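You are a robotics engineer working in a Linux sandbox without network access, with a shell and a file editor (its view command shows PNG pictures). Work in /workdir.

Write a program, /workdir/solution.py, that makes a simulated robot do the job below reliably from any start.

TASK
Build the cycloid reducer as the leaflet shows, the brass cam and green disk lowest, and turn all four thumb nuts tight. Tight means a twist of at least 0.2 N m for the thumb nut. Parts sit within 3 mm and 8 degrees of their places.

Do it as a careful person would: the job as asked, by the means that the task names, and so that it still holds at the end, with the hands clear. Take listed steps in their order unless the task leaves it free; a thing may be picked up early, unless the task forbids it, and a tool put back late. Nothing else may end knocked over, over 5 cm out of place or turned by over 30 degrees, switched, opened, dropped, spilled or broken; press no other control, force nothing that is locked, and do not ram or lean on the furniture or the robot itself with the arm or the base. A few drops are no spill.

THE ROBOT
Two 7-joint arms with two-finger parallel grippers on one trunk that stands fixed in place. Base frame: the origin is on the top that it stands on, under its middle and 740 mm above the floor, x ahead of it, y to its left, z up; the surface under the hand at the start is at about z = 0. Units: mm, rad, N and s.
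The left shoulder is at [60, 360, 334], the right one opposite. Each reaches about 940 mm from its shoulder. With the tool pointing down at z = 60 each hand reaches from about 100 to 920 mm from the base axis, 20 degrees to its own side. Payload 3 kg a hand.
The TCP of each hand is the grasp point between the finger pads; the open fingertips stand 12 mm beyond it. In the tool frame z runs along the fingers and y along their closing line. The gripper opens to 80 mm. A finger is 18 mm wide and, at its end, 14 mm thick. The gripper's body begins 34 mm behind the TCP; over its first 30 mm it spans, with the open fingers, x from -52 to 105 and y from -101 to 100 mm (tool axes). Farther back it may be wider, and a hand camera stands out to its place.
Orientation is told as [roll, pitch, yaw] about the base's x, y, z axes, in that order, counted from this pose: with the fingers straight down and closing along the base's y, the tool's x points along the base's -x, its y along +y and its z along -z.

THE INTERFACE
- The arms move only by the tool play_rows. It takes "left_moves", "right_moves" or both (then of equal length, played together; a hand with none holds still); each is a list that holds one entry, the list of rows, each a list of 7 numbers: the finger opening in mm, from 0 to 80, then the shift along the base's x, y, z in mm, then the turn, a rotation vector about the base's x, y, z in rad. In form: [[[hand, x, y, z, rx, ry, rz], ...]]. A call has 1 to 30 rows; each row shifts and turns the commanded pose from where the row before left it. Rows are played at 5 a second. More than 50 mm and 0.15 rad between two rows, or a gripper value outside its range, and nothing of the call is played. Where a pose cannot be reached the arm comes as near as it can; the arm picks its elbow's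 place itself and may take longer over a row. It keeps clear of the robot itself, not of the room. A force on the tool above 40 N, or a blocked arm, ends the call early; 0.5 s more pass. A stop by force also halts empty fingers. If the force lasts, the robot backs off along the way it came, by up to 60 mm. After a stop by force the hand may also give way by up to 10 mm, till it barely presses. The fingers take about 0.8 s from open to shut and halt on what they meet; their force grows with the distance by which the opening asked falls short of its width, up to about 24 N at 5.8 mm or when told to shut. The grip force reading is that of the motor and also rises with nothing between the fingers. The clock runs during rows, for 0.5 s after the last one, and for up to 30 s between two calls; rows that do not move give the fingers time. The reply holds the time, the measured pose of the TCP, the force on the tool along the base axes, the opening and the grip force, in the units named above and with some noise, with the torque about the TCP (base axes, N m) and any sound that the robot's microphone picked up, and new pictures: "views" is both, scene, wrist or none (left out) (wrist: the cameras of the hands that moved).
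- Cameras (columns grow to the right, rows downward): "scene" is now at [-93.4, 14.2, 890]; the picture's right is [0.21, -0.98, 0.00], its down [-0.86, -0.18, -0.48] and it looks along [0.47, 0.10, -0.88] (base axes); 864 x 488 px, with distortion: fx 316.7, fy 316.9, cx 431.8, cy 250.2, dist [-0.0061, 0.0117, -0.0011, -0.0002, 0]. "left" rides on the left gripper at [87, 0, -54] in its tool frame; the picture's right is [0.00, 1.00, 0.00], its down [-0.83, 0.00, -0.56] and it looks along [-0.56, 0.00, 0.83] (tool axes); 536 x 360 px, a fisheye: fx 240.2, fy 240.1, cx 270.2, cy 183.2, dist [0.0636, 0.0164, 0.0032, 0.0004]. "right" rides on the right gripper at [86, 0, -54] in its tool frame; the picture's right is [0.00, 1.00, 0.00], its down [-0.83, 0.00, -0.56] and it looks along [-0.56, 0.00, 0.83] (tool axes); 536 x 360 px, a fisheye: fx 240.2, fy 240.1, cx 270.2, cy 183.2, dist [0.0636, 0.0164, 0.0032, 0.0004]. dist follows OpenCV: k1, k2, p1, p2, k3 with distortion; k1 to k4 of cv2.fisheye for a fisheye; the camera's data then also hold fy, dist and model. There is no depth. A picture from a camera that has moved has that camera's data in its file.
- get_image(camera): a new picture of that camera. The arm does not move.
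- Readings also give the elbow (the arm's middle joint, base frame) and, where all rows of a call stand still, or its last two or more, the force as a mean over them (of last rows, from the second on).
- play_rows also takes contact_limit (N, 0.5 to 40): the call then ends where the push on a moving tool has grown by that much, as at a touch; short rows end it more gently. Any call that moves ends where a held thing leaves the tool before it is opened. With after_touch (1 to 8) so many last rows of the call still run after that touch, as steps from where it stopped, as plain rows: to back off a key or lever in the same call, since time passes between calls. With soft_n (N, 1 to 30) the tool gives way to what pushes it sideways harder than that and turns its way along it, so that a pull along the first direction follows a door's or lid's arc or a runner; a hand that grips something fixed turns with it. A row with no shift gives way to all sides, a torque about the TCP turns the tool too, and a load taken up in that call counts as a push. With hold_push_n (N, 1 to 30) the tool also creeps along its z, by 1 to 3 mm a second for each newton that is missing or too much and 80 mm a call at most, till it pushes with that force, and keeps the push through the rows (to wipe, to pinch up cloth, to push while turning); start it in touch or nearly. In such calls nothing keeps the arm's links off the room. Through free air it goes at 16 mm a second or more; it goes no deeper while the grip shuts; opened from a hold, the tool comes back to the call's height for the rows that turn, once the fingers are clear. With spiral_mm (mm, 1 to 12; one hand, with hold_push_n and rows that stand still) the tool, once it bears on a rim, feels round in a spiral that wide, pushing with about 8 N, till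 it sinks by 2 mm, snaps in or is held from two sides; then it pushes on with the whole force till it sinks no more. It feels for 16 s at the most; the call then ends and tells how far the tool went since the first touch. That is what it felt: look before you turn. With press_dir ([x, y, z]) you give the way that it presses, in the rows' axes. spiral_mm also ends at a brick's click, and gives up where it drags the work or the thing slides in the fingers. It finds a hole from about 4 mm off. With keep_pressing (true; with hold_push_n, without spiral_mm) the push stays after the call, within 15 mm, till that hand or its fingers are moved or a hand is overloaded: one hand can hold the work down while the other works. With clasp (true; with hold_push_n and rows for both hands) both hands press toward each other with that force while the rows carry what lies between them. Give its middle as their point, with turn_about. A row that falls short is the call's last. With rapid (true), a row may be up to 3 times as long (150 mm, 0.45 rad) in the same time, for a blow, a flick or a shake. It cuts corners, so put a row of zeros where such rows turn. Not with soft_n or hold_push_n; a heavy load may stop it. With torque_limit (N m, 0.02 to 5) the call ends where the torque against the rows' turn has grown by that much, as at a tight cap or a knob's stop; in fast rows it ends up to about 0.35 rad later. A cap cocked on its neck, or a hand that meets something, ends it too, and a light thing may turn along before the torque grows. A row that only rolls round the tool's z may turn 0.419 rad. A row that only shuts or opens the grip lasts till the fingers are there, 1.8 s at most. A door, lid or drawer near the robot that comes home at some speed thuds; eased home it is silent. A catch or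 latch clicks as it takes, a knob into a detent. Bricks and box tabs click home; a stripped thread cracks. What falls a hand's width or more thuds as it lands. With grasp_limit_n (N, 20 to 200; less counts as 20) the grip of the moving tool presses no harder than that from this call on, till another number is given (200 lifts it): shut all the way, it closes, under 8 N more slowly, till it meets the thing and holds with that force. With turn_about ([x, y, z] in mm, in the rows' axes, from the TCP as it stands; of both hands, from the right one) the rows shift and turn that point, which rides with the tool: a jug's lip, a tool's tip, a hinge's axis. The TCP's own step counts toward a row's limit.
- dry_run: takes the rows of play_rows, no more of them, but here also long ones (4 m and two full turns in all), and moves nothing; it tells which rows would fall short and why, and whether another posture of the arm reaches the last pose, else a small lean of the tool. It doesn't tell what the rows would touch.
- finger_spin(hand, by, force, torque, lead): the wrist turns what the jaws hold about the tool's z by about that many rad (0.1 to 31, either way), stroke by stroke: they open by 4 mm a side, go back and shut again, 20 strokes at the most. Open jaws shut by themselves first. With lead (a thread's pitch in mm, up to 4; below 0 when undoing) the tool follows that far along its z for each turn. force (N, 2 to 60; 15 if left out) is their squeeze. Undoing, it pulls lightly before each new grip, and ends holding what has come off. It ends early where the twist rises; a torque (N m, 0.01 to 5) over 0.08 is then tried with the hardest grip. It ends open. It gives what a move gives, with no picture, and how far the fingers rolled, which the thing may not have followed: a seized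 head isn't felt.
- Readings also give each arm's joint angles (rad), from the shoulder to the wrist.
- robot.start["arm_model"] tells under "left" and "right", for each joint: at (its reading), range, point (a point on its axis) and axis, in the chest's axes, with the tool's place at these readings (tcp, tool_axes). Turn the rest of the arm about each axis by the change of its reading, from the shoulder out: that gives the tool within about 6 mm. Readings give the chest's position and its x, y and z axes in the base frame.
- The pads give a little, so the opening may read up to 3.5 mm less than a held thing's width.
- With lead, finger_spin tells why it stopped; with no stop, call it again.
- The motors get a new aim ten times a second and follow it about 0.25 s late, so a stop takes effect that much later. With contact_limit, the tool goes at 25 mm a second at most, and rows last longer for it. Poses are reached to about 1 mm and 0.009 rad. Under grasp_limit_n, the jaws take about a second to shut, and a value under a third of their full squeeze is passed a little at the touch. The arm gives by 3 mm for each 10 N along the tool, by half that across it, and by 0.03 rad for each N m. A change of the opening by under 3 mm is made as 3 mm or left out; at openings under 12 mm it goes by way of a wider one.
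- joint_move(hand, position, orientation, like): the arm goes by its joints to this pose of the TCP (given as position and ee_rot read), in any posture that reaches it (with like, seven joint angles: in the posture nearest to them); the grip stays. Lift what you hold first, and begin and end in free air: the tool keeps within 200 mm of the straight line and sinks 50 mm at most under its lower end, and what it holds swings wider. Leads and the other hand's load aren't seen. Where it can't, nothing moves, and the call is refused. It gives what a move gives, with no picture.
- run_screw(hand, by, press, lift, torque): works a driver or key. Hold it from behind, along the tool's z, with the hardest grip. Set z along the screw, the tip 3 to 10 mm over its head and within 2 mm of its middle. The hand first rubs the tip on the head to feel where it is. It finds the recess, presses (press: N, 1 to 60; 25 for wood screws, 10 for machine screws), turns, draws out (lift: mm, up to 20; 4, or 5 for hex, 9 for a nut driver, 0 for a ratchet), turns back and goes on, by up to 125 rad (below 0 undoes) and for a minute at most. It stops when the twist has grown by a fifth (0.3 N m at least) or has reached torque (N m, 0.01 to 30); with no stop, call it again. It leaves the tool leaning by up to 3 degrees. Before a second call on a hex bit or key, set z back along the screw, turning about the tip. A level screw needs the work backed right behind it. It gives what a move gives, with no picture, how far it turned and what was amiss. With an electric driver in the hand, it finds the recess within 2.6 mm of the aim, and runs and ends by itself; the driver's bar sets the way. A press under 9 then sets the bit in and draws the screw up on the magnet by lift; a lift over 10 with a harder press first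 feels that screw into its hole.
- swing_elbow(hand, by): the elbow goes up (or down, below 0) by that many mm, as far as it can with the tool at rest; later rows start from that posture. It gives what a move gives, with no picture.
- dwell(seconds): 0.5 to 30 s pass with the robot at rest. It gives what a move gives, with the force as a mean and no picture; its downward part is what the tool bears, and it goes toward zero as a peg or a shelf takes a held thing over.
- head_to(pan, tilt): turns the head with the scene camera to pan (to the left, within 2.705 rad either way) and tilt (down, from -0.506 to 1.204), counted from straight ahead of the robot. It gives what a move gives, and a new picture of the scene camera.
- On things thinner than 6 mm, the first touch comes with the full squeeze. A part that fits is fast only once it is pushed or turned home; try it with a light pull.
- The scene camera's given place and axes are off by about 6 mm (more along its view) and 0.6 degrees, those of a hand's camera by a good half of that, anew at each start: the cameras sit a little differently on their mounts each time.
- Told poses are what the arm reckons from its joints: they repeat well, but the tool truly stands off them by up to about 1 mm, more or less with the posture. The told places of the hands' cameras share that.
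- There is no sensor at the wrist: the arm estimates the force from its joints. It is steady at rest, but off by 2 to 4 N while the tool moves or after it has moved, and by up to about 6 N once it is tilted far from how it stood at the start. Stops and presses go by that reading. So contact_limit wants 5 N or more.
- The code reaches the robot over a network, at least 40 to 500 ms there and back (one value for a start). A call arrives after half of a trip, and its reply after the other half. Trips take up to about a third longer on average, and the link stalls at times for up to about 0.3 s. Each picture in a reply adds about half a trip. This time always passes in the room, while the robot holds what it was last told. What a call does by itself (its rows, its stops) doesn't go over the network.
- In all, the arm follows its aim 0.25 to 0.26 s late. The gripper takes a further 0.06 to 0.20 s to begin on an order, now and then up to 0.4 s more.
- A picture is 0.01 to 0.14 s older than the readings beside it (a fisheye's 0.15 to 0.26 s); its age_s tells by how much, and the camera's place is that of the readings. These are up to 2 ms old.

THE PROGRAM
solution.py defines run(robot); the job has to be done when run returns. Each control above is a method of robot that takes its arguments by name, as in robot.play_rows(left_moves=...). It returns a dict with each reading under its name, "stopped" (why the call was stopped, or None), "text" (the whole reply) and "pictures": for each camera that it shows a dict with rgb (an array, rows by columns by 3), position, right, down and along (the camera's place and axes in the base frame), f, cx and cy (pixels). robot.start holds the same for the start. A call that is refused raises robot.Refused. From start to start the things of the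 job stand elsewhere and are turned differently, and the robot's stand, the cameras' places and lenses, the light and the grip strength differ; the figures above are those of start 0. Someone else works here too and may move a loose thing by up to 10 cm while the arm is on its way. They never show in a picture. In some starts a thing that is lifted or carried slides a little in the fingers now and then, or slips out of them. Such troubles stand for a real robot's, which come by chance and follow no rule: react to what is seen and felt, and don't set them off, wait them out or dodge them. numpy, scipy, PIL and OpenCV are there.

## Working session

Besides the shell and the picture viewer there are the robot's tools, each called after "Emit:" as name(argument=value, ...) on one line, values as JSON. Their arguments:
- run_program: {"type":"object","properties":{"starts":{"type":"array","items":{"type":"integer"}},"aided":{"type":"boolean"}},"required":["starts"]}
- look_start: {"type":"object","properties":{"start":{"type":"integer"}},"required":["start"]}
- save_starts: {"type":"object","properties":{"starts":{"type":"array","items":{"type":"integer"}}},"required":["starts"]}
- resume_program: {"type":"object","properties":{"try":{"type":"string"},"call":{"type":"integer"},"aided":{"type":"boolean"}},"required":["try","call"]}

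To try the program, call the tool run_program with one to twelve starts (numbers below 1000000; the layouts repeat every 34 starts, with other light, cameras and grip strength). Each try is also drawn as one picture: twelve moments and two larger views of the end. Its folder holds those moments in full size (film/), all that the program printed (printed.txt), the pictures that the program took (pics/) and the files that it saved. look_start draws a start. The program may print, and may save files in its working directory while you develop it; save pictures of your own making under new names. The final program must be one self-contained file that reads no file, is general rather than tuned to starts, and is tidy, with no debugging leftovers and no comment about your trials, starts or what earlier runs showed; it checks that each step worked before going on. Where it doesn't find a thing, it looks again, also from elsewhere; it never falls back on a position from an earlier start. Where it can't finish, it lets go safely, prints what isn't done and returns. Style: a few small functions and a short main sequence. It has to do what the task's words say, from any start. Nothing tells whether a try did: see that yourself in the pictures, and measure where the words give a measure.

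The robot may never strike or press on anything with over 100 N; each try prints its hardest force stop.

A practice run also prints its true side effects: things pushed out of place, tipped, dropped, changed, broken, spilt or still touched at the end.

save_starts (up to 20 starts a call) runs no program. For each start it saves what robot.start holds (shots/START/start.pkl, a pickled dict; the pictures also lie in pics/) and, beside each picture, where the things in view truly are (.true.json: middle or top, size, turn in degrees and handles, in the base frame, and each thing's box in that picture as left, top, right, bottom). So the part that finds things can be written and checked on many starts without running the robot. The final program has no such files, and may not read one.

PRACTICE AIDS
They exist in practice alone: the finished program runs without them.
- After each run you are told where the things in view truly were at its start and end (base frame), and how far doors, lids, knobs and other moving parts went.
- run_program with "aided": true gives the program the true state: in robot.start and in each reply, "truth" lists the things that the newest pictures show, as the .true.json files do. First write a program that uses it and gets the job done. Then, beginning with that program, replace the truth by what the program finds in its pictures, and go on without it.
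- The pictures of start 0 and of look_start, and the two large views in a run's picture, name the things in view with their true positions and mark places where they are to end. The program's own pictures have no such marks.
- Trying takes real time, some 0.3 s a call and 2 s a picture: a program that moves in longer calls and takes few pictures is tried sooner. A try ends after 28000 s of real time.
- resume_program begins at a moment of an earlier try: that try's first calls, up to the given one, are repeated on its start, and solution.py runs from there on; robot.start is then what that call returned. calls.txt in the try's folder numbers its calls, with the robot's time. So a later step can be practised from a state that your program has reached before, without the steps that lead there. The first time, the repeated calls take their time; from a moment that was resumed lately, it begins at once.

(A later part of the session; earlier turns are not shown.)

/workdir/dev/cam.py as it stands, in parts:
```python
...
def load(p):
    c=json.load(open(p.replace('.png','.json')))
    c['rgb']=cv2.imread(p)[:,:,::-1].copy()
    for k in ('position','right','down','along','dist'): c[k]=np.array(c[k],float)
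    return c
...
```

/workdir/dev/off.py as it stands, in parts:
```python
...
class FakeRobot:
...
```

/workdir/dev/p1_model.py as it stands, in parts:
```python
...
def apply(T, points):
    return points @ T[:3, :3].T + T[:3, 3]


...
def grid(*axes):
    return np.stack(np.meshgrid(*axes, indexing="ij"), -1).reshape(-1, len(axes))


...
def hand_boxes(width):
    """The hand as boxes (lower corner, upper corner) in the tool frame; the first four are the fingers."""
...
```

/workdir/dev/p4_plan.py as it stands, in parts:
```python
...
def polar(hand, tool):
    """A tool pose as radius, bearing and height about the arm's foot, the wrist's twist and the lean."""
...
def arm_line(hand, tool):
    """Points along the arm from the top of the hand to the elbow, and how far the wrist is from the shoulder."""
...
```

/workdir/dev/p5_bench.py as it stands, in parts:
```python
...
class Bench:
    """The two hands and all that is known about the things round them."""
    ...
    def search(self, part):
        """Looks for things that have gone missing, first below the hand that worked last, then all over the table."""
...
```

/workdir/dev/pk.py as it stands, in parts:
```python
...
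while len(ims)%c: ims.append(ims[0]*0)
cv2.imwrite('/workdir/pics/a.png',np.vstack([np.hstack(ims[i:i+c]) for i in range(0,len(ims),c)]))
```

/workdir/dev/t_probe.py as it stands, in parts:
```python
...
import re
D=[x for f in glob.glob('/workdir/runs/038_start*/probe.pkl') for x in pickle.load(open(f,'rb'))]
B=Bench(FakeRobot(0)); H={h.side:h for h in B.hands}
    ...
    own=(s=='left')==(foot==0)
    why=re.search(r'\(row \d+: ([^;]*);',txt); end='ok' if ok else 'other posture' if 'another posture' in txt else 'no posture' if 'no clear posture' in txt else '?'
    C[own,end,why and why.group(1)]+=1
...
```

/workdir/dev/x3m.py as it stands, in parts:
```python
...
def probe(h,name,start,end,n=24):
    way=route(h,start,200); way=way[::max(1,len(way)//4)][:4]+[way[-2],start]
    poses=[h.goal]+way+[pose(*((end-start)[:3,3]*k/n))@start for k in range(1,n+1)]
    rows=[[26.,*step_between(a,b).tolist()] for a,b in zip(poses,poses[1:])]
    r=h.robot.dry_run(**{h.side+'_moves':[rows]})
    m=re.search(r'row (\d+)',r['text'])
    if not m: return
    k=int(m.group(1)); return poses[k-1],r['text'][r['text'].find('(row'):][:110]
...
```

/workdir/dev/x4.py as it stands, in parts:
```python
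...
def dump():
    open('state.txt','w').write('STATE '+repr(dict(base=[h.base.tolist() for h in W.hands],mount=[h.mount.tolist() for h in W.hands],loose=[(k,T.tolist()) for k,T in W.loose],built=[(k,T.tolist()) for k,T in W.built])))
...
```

```bash
cd /workdir/dev; cat > t_probe2.py <<'E'
from off import *
import re
import matplotlib; matplotlib.use('Agg'); import matplotlib.pyplot as plt
D=[x for f in glob.glob('/workdir/runs/038_start*/probe.pkl') for x in pickle.load(open(f,'rb'))]
B=Bench(FakeRobot(0)); H={h.side:h for h in B.hands}
R=[]
for s,foot,T,w,c,st,ok,txt in D:
    own=(s=='left')==(foot==0); f=B.hands[foot].shoulder
    why=re.search(r'\(row \d+: ([^;]*);',txt); why=why and why.group(1)
    if why and 'meet' not in why: continue
    ds=[]
    for b in hand_boxes(w):
        P=apply(T,grid(*[np.linspace(a,c_,9) for a,c_ in b.T])); ds.append(norm(P[:,:2]-f,axis=1).min())
    line=arm_line(H[s],T)[0]
    R.append((own,0 if ok else 1 if 'another posture' in txt else 2 if 'body' in why else 3,c,min(ds[:4]),ds[4],ds[5],ds[6],ds[8],norm(line[:,:2]-f,axis=1).min(),norm(T[:2,3]-f),st))
R=np.array(R,float); pickle.dump(R,open('/tmp/R.pkl','wb'))
fig,ax=plt.subplots(2,4,figsize=(18,9)); col=np.array(['g','b','r','k'])
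names='own res c fingers body box cam wrist line r st'.split()
for i,own in enumerate((1,0)):
    Q=R[R[:,0]==own]
    for a,(u,v) in zip(ax[i],((4,6),(4,7),(4,3),(4,10 if own else 8))):
        a.scatter(Q[:,u],Q[:,v],c=col[Q[:,1].astype(int)],s=5); a.set_xlabel(names[u]); a.set_ylabel(names[v]); a.grid()
plt.tight_layout(); plt.savefig('/workdir/pics/a.png',dpi=80)
E
python3 t_probe2.py
```

```text
Traceback (most recent call last):
  File "/workdir/dev/t_probe2.py", line 3, in <module>
    import matplotlib; matplotlib.use('Agg'); import matplotlib.pyplot as plt
    ^^^^^^^^^^^^^^^^^
ModuleNotFoundError: No module named 'matplotlib'
```

```bash
cd /workdir/dev; cat > plot.py <<'E'
import cv2,numpy as np
def scatter(x,y,cols,xl='',yl='',size=420):
    im=np.full((size,size,3),255,'uint8'); x0,x1,y0,y1=x.min(),x.max()+1e-9,y.min(),y.max()+1e-9
    X=lambda v:int(30+(v-x0)/(x1-x0)*(size-40)); Y=lambda v:int(size-25-(v-y0)/(y1-y0)*(size-40))
    def ticks(a,b):
        s=next(s for s in (.1,.2,.5,1,2,5,10,20,50,100,200) if (b-a)/s<11); return np.arange(np.ceil(a/s)*s,b,s)
    for t in ticks(x0,x1): cv2.line(im,(X(t),0),(X(t),size-20),(220,)*3); cv2.putText(im,f'{t:g}',(X(t)-10,size-10),0,.35,(0,0,0))
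    for t in ticks(y0,y1): cv2.line(im,(25,Y(t)),(size,Y(t)),(220,)*3); cv2.putText(im,f'{t:g}',(0,Y(t)+3),0,.35,(0,0,0))
    for a,b,c in zip(x,y,cols): cv2.circle(im,(X(a),Y(b)),2,c,-1)
    cv2.putText(im,f'x {xl}  y {yl}',(40,14),0,.5,(0,0,0)); return im
E
sed -i '/matplotlib/d;/^fig,ax/,$d' t_probe2.py; cat >> t_probe2.py <<'E'
from plot import scatter
names='own res c fingers body box cam wrist line r st'.split(); col=[(0,160,0),(255,0,0),(0,0,255),(0,0,0)]
rows=[]
for own in (1,0):
    Q=R[R[:,0]==own]
    rows.append(np.hstack([scatter(Q[:,u],Q[:,v],[col[int(k)] for k in Q[:,1]],names[u],names[v]) for u,v in ((4,6),(4,7),(4,3),(4,10 if own else 8))]))
cv2.imwrite('/workdir/pics/a.png',np.vstack(rows))
E
python3 t_probe2.py
```

```text
(no output)
```

View /workdir/pics/a.png

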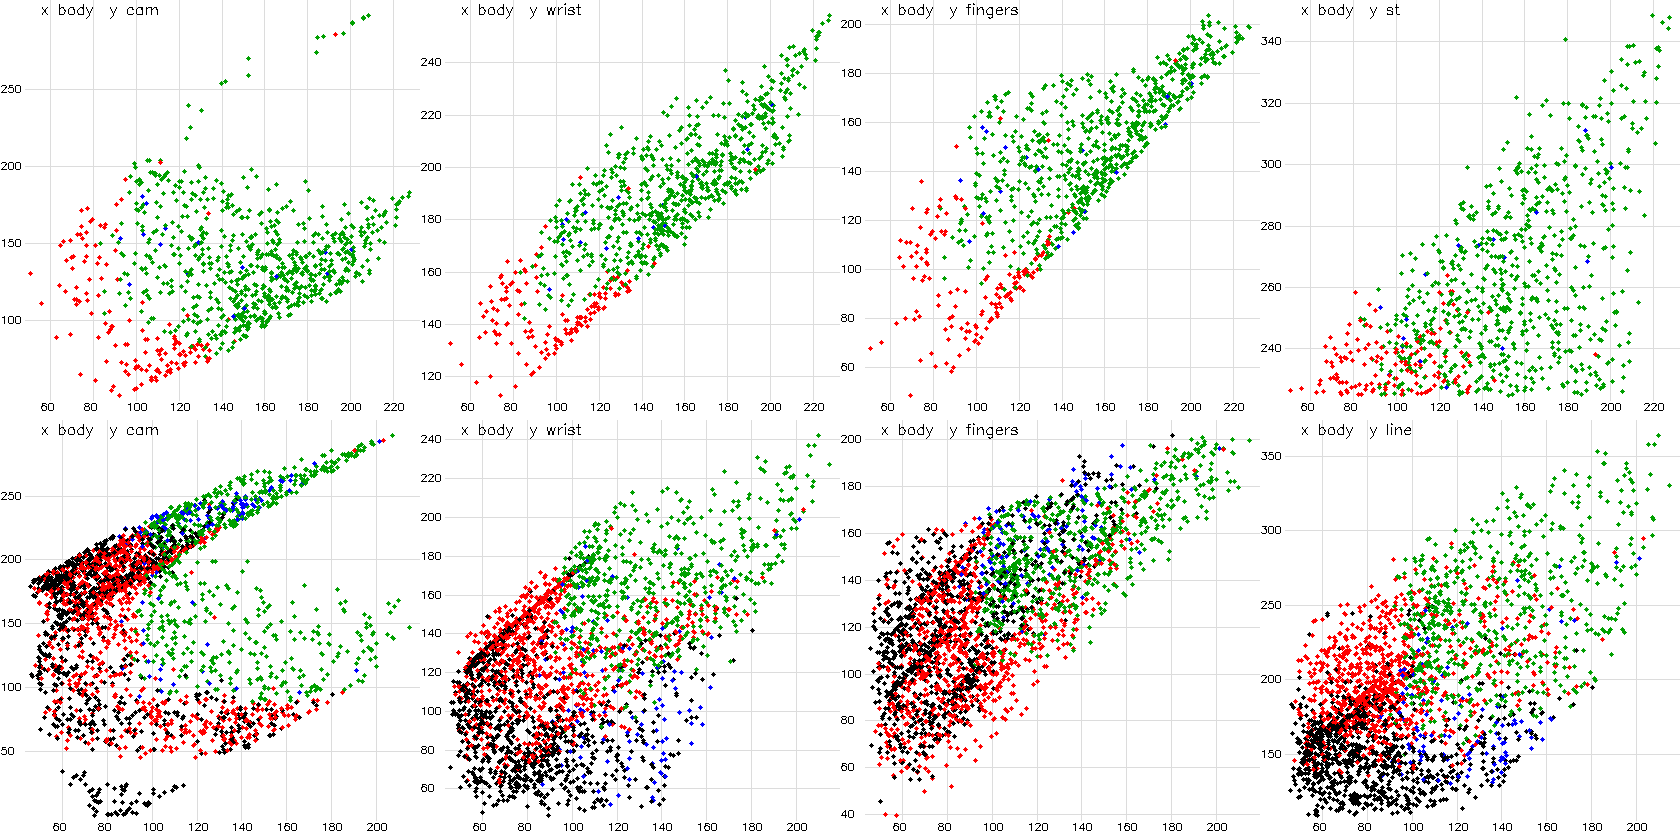

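```bash
cd /workdir/dev; cat > t_probe3.py <<'E'
from off import *
import re
from plot import scatter
D=[x for f in glob.glob('/workdir/runs/038_start*/probe.pkl') for x in pickle.load(open(f,'rb'))]
B=Bench(FakeRobot(0)); H={h.side:h for h in B.hands}
R=[]
for s,foot,T,w,c,st,ok,txt in D:
    own=(s=='left')==(foot==0); f=B.hands[foot].shoulder; sg=np.array([1,-1 if foot==0 else 1,1])
    why=re.search(r'\(row \d+: ([^;]*);',txt); why=why and why.group(1)
    ds=[]
    for b in hand_boxes(w):
        P=apply(T,grid(*[np.linspace(a,c_,9) for a,c_ in b.T])); ds.append(norm(P[:,:2]-f,axis=1).min())
    if own or ds[4]<100 or ds[6]<95: continue
    line=(arm_line(H[s],T)[0]-(*f,0))*sg
    R.append((0 if ok else 4 if 'meet' not in why else 1 if 'another posture' in txt else 2 if 'body' in why else 3,*line[0],*line[1],st,min(ds[:4]),ds[4],ds[5],ds[6],ds[8],polar(H[s],T)[3],np.arctan2(*((T[:2,3]-f)*sg[:2])[::-1])))
R=np.array(R); col=[(0,160,0),(255,0,0),(0,0,255),(0,0,0),(0,200,255)]; c=[col[int(k)] for k in R[:,0]]
n='res tx ty tz wx wy wz st fingers body box cam wrist twist bearing'.split()
P=[scatter(R[:,u],R[:,v],c,n[u],n[v]) for u,v in ((1,2),(4,5),(7,13),(8,12),(10,9),(14,12),(14,9),(14,11))]
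cv2.imwrite('/workdir/pics/a.png',np.vstack([np.hstack(P[:4]),np.hstack(P[4:])]))
E
python3 t_probe3.py
```

```text
(no output)
```

View /workdir/pics/a.png

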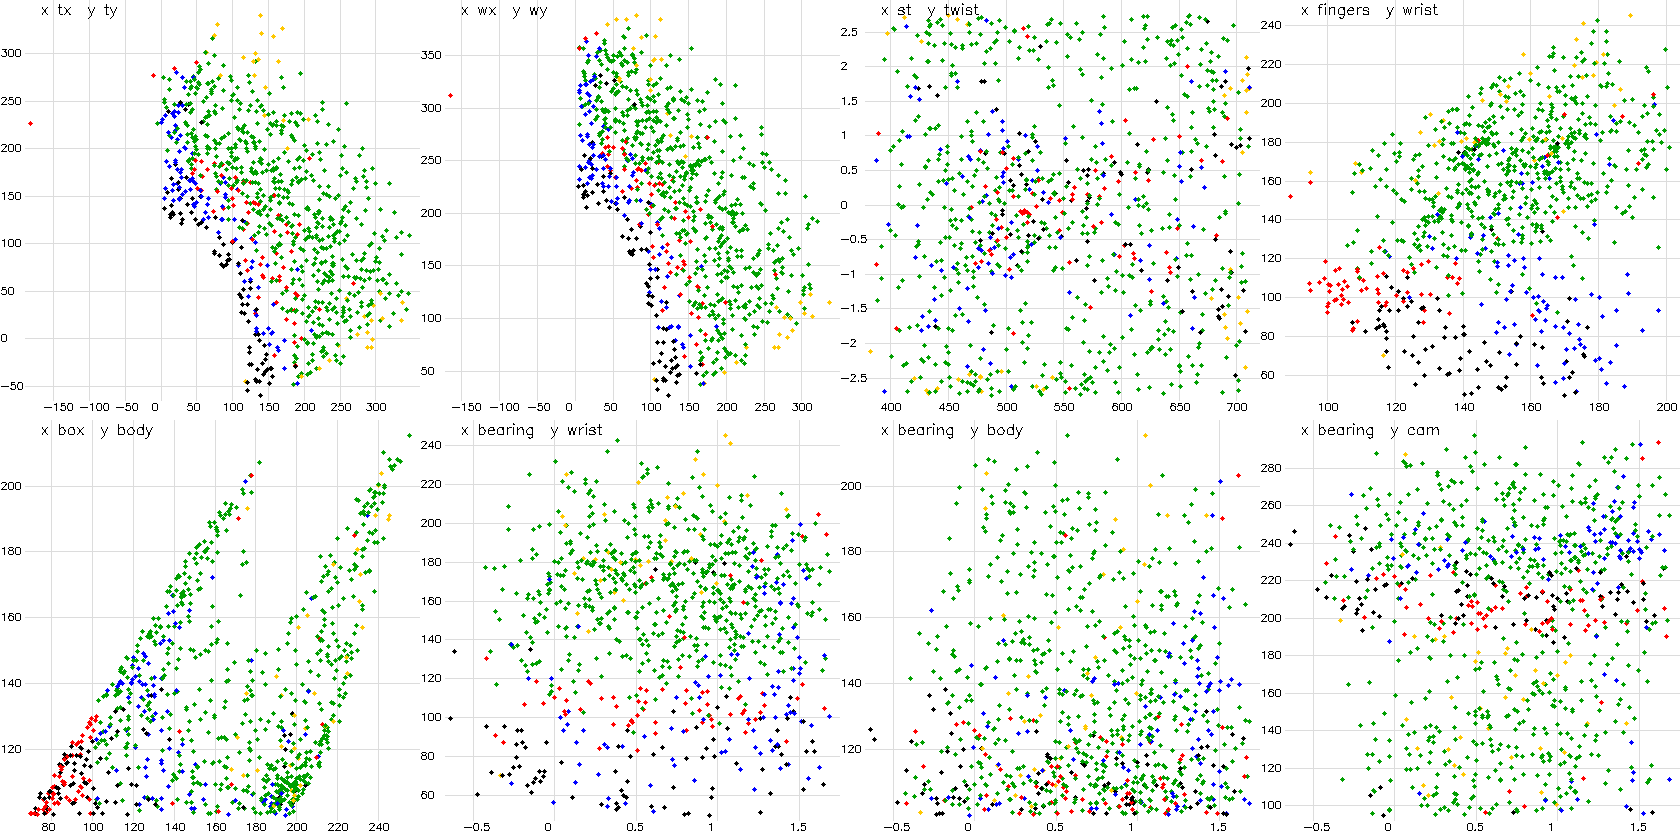

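```bash
cd /workdir/dev; mkdir -p old/v2; cp p[1-5]_*.py old/v2/; cat ed.py; cat t_plan.py
cd ..; for s in 4 8; do grep "check_seat\|locate_nut\|spin\|> tighten" runs/037_start$s/log.txt | grep -v best_of | sed 's/  */ /g' | cut -c1-250 | tail -42; done
```

```text
def sub(f,a,b):
    f='/workdir/dev/'+{1:'p1_model.py',2:'p2_vision.py',3:'p3_hand.py',4:'p4_plan.py',5:'p5_bench.py'}.get(f,f)
    s=open(f).read(); assert s.count(a)==1,(f,a,s.count(a)); open(f,'w').write(s.replace(a,b))
def between(f,a,z,b):
    # replaces from the start of a up to (not including) z
    f='/workdir/dev/'+{1:'p1_model.py',2:'p2_vision.py',3:'p3_hand.py',4:'p4_plan.py',5:'p5_bench.py'}.get(f,f)
    s=open(f).read(); assert s.count(a)==1,(f,a,s.count(a)); i=s.index(a); j=s.index(z,i+1) if z else len(s); open(f,'w').write(s[:i]+b+s[j:])
from off import *
# offline: planning with no dry runs
for n in map(int,sys.argv[1:]):
    t=time.time(); B=load_bench(n); out=[]
    for part in ORDER:
        wanted=sorted((x for x in B.loose if x.part==part),key=lambda x:(x.kind==part,apart(x.pose,B.base)))
        if not wanted: out.append(f'MISSING {part}'); continue
        for th in wanted:
            p=plans_for(B,th,GRIPS[th.kind][0],True)
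            if p: break
        if p:
            a,e=p[0].picks[0],p[0].ends[0]; lean=np.arccos(np.clip(-a.tool[2,2],-1,1))
            if p[0].cost>11: out.append(f"{th.kind[:3]}{a.hand.side[0].upper()}{p[0].cost:.0f}"+(f"/{lean:.1f}" if lean>.01 else ''))
            place=raised(e.pose,-SEATS[part].drop)
        else:
            th=wanted[0]; q=next((q for g in GRIPS[th.kind] for q in [plans_for(B,th,g,False)] if q),None); r=min(norm(th.pose[:2,3]-h.shoulder) for h in B.hands)
            out.append(f"[{th.kind} r{r:.0f} "+(f"{q[0].picks[0].hand.side[0]} {q[0].cost:.0f} n{sum(len(x.picks) for x in q)}]" if q else f'NONE {th.pose[:2,3]}]'))
            place=[B.base@P for P in SEATS[part].places if not any(x.part==part and apart(x.pose,B.base@P)<10 for x in B.built)][0]
        B.loose.remove(th); B.built.append(Thing(part,place))
    print('L',n,' '.join(out),round(time.time()-t),'s',flush=True)
 fit check_seat roller 0.86 [ 0.1 0.1 -0.8 0.1 -0. 0. ] at [ 270.6 60. 78. ]
 fit check_seat roller 0.87 [-0.6 -0.1 0.5 -0.2 -0.3 -0.3] at [ 348.5 60.6 78. ]
 fit check_seat roller 0.81 [-0.2 -0.4 1. -0.3 -0.5 0. ] at [ 350.1 139.4 78.3]
 fit check_seat brass cam 0.81 [-0.7 0.1 0.3 -0.8 -0.6 -0. ] at [ 310.6 97.5 78.1]
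 fit check_seat green disk 0.87 [-0.5 -0.4 -0.7 0.4 0.1 -0.3] at [ 309.8 97.2 77.9]
 fit check_seat steel cam 0.91 [ 0.2 -0.5 -0.1 0.9 -0.7 -0.1] at [ 310.8 103.1 87.2]
 fit check_seat yellow disk 0.98 [ 0.6 0.3 -0.3 -0.5 0.4 0.2] at [ 309.3 103.8 86.6]
 fit check_seat flange 0.80 [ 0.2 -0.7 0.4 -0.4 0.3 0. ] at [ 310.8 101. 80. ]
 fit check_seat bearing 0.70 [ 0.3 -0.3 -1.9 -0.6 0.2 -0. ] at [ 310.5 101.3 100.1]
 fit check_seat cover 0.90 [ 1.1 -0.9 -3.2 0. 0.1 0.1] at [ 309.1 99.2 102.7]
 fit check_seat nut 0.95 [ 0.5 0.2 -0.4 0.3 -0.1 -0.3] at [ 366.2 42.3 115.4]
 fit check_seat nut 0.95 [ 0.4 0.3 -0.3 -0.1 -0.1 0.1] at [ 252. 42.1 115.5]
 fit check_seat nut 0.94 [ 0.7 -0.2 -2.4 -0.4 0.3 0.3] at [ 365.9 156.6 116.1]
 fit check_seat nut 0.91 [ 0.5 -0.1 0.1 0.1 -0.1 0.6] at [ 253.3 157.4 116.2]
 > tighten [ 366.7 43.1 116.5] call 508
 fit locate_nut nut 0.92 [ 0.5 -0.6 -0.2 0. 0. 2.2] at [ 365.9 43. 116.3]
 spin (31, 0.25) rolled 17.977 twist -2.58 l [ 366.6 43.2 128.1] F [-0.9 -0.1 -0.8] w 38.7 el 19 
 spin (31, 0.25) rolled 15.708 twist -2.59 l [ 366.7 43. 124.4] F [-0.3 -0.2 -0.9] w 38.7 el 27 
 spin (np.float64(8.796459430051367), 0.25) rolled 3.927 twist -0.60 l [ 367.3 44. 124.5] F [-0.8 -1.1 -0.6] w 38.7 el 32 the twist at the wrist rose to the torque asked for
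 spin (0.5, 0.32000000000000006) rolled 0.506 twist -1.09 l [ 367. 44.4 124.6] F [-0.2 -0.2 -1.4] w 38.7 el 36 
 fit locate_nut nut 0.78 [-0.1 -0.1 0.3 -0. -0. 2.8] at [ 366. 43.1 110.8]
 > tighten [ 252.7 43.3 116.5] call 521
 fit locate_nut nut 0.93 [ 0.1 0.6 0.1 -0. 0. -1.6] at [ 253.3 43.2 116.6]
 spin (31, 0.25) rolled 17.802 twist -2.41 r [ 253.3 43. 129.1] F [ 0.2 -2.6 -0.9] w 39.4 el 10 
 spin (31, 0.25) rolled 15.708 twist -2.42 r [ 253. 43. 126.] F [-0.9 -1.9 -1.2] w 40.2 el 14 
 spin (np.float64(18.84955592153867), 0.25) rolled 4.102 twist 0.09 r [ 252.9 43.2 124.2] F [-0.2 -2. -0.7] w 39.8 el 26 the twist at the wrist rose to the torque asked for
 spin (0.5, 0.32000000000000006) rolled 0.506 twist -0.40 r [ 252.7 43.7 123.9] F [ 0.5 -1. -0.8] w 38.7 el 24 
 fit locate_nut nut 0.95 [ 0.1 0.1 -0.2 -0. 0. -1.1] at [ 253.2 43. 110.3]
 > tighten [ 366.8 157.1 116.5] call 534
 fit locate_nut nut 0.97 [-0.2 0.6 -0.1 -0. 0. -1.7] at [ 367.5 157.2 116.4]
 spin (31, 0.25) rolled 18.5 twist -3.10 r [ 367. 157.5 128.4] F [-0.2 -2.3 -2.3] w 38.7 el 66 
 spin (31, 0.25) rolled 15.708 twist -3.12 r [ 367.3 157. 125.5] F [-1.3 0. 0.6] w 38.7 el 70 
 spin (np.float64(15.707963267948966), 0.25) rolled 3.648 twist 0.44 r [ 366.7 157.4 125. ] F [-0.9 -2.3 -0.5] w 38.7 el 31 the twist at the wrist rose to the torque asked for
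 spin (0.5, 0.32000000000000006) rolled 0.506 twist -0.06 r [ 366.9 157.5 124.9] F [-0.9 -2.2 -0.1] w 38.7 el 31 
 fit locate_nut nut 0.96 [ 0.1 -0.1 -0.1 -0. 0. 1.2] at [ 367.3 157.1 110.4]
 > tighten [ 252.8 157.3 116.5] call 545
 fit locate_nut nut 0.99 [-0.1 -0.7 -0.1 0. -0. -1.1] at [ 253.5 157.3 116.4]
 spin (31, 0.25) rolled 17.977 twist -2.58 r [ 253. 157.3 128.3] F [ 0.8 -2.1 0.6] w 39.4 el 14 
 spin (31, 0.25) rolled 15.708 twist -2.59 r [ 252.6 157.8 124.4] F [-1.3 -3. -0.2] w 39.8 el 16 
 spin (np.float64(8.796459430051367), 0.25) rolled 4.451 twist 0.20 r [ 252.7 157.5 123.5] F [-0.3 -2.5 -0.3] w 38.9 el 45 the twist at the wrist rose to the torque asked for
 spin (0.5, 0.32000000000000006) rolled 0.506 twist -0.29 r [ 252.9 157.7 123.5] F [ 0. -2.5 0.5] w 38.7 el 42 
 fit locate_nut nut 0.92 [-0. 0. -0.2 0. -0. -0.9] at [ 253.5 157.3 110.3]
 fit check_seat roller 0.84 [-0.3 -0.4 0.8 0.1 -0.3 -0.2] at [350. -10.7 78.4]
 fit check_seat roller 0.54 [ 0.4 -0.4 -0.6 -0.6 -0.7 0.1] at [349. -89.8 86.1]
 fit check_seat roller 0.86 [-0.5 0. 0.1 -0.1 -0.2 -0.1] at [349.6 -90.1 78. ]
 fit check_seat brass cam 0.95 [-0.2 -0.1 0.2 0. -0.5 0.1] at [309.9 -53.7 78. ]
 fit check_seat green disk 0.94 [-0.4 -0.1 0. -0.4 -0.4 0.3] at [310.2 -52.5 77.7]
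 fit check_seat steel cam 0.95 [ 0.1 -0.2 0.2 0.7 0.8 -0.1] at [310. -47.7 87.1]
 fit check_seat yellow disk 0.97 [ 0.5 -1. -0. 0.6 0.6 -0.1] at [310.6 -46. 86.9]
 fit check_seat flange 0.78 [ 0.8 -0.3 0.2 -0.2 0.4 0.6] at [311.2 -50.1 80.1]
 fit check_seat bearing 0.74 [ 0.2 -0.5 -1.2 -0. -0.4 0. ] at [312.2 -49.4 100.8]
 fit check_seat cover 0.94 [-0.9 0.1 0.2 0. -0.2 0.1] at [310. -50.9 102.8]
 fit check_seat nut 0.87 [ 0.7 0.4 0.2 -0. 0.2 0. ] at [ 252.6 6. 116.5]
 fit check_seat nut 0.93 [ 0.3 0.3 0.9 0.2 -0.1 0.1] at [ 367.3 -106.9 116.5]
 fit check_seat nut 0.92 [ 0.6 0.1 0.4 -0.2 -0. 0.9] at [ 367.4 7.2 116.4]
 fit check_seat nut 0.92 [-0.8 -1.1 -0. 0.4 -0. -1.9] at [ 253.4 -107.5 117.1]
 > tighten [ 252.8 6.8 116.5] call 827
 fit locate_nut nut 0.94 [ 0.4 0.1 -0.9 -0. 0. 1.6] at [ 252.8 6.4 117.1]
 spin (31, 0.25) rolled 17.802 twist -2.41 l [ 252.7 7.3 129. ] F [ 2. 0.7 -0.3] w 39.8 el 1 
 spin (31, 0.25) rolled 15.708 twist -2.42 l [ 252.8 6.9 126.3] F [-0.2 0.9 0.1] w 38.8 el 1 
 spin (np.float64(20.734511513692528), 0.25) rolled 4.102 twist 0.32 l [ 252.8 7.2 125.4] F [ 0. 2. -0.7] w 38.8 el 1 the twist at the wrist rose to the torque asked for
 spin (0.5, 0.32000000000000006) rolled 0.506 twist -0.18 l [ 252.9 7.1 125.3] F [ 1.4 -0.5 0.3] w 38.9 el 1 
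 fit locate_nut nut 0.83 [ 0.2 0. -0.1 0. 0. 1.2] at [ 252.7 6.3 110.4]
 > tighten [ 366.9 -107.1 116.5] call 839
 fit locate_nut nut 0.96 [-0.6 -0.1 -1. 0. -0. -1.6] at [ 366.8 -107.7 117. ]
 spin (31, 0.25) rolled 18.5 twist -3.10 l [ 366.9 -106.8 128. ] F [ 0.6 1.2 -0.6] w 39.4 el 159 
 spin (31, 0.25) rolled 15.708 twist -3.12 l [ 366.9 -107.2 126.6] F [ 1.5 1.9 0. ] w 39.8 el 165 
 spin (np.float64(22.619467105846475), 0.25) rolled 3.648 twist 0.32 l [ 366.9 -107.2 126. ] F [ 1. 1. -0.1] w 38.8 el 54 the twist at the wrist rose to the torque asked for
 spin (0.5, 0.32000000000000006) rolled 0.506 twist -0.18 l [ 366.7 -107.3 126.1] F [ 0.3 -0.4 -0.6] w 38.9 el 66 
 fit locate_nut nut 0.88 [-0.4 -0.1 0.1 -0. -0. 2. ] at [ 366.6 -108. 110.6]
 > tighten [ 366.8 6.9 116.5] call 850
 fit locate_nut nut 0.85 [-0.5 -0. -0.2 0. 0. -0.5] at [ 366.8 6.3 117.1]
 spin (31, 0.25) rolled 18.675 twist 3.00 l [ 367. 7. 128.4] F [ 1.4 0.9 -1.2] w 38.8 el 107 
 spin (31, 0.25) rolled 15.708 twist 2.99 l [ 366.9 7.2 126.1] F [ 1.4 1.4 -1.1] w 38.8 el 110 
 spin (np.float64(19.477874452256593), 0.25) rolled 3.211 twist -0.64 l [ 367.4 7.8 124.6] F [ 1.6 0.9 -0.4] w 38.8 el 43 the twist at the wrist rose to the torque asked for
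 spin (0.5, 0.32000000000000006) rolled 0.506 twist -1.18 l [ 368.5 7.6 124.8] F [ 0.1 0.8 0.6] w 38.8 el 50 
 fit locate_nut nut 0.85 [ 0. -0. 0. -0. 0. -2.6] at [ 366.8 6.4 111.3]
 > tighten [ 252.9 -107.2 116.5] call 861
 fit locate_nut nut 0.97 [-0.4 0.1 -0.3 -0. 0. 2.1] at [ 252.7 -107.5 117. ]
 spin (31, 0.25) rolled 18.675 twist 3.00 l [ 253.1 -106.4 129. ] F [ 0.7 1.6 0. ] w 38.8 el 190 
 spin (31, 0.25) rolled 15.708 twist 2.99 l [ 252.9 -106.8 127.1] F [ 1. 1. -0.4] w 38.8 el 189 
 spin (np.float64(25.761059759436268), 0.25) rolled 3.211 twist -0.62 l [ 253. -107. 125.9] F [ 0.3 0.7 -1.8] w 38.8 el 79 the twist at the wrist rose to the torque asked for
 spin (0.5, 0.32000000000000006) rolled 0.506 twist -1.12 l [ 253. -107.1 126.1] F [ 0.7 2.1 1.2] w 38.8 el 94 
 fit locate_nut nut 0.88 [-0.4 0.1 -0.3 -0. -0. 0.4] at [ 252.4 -107.8 110.9]
```

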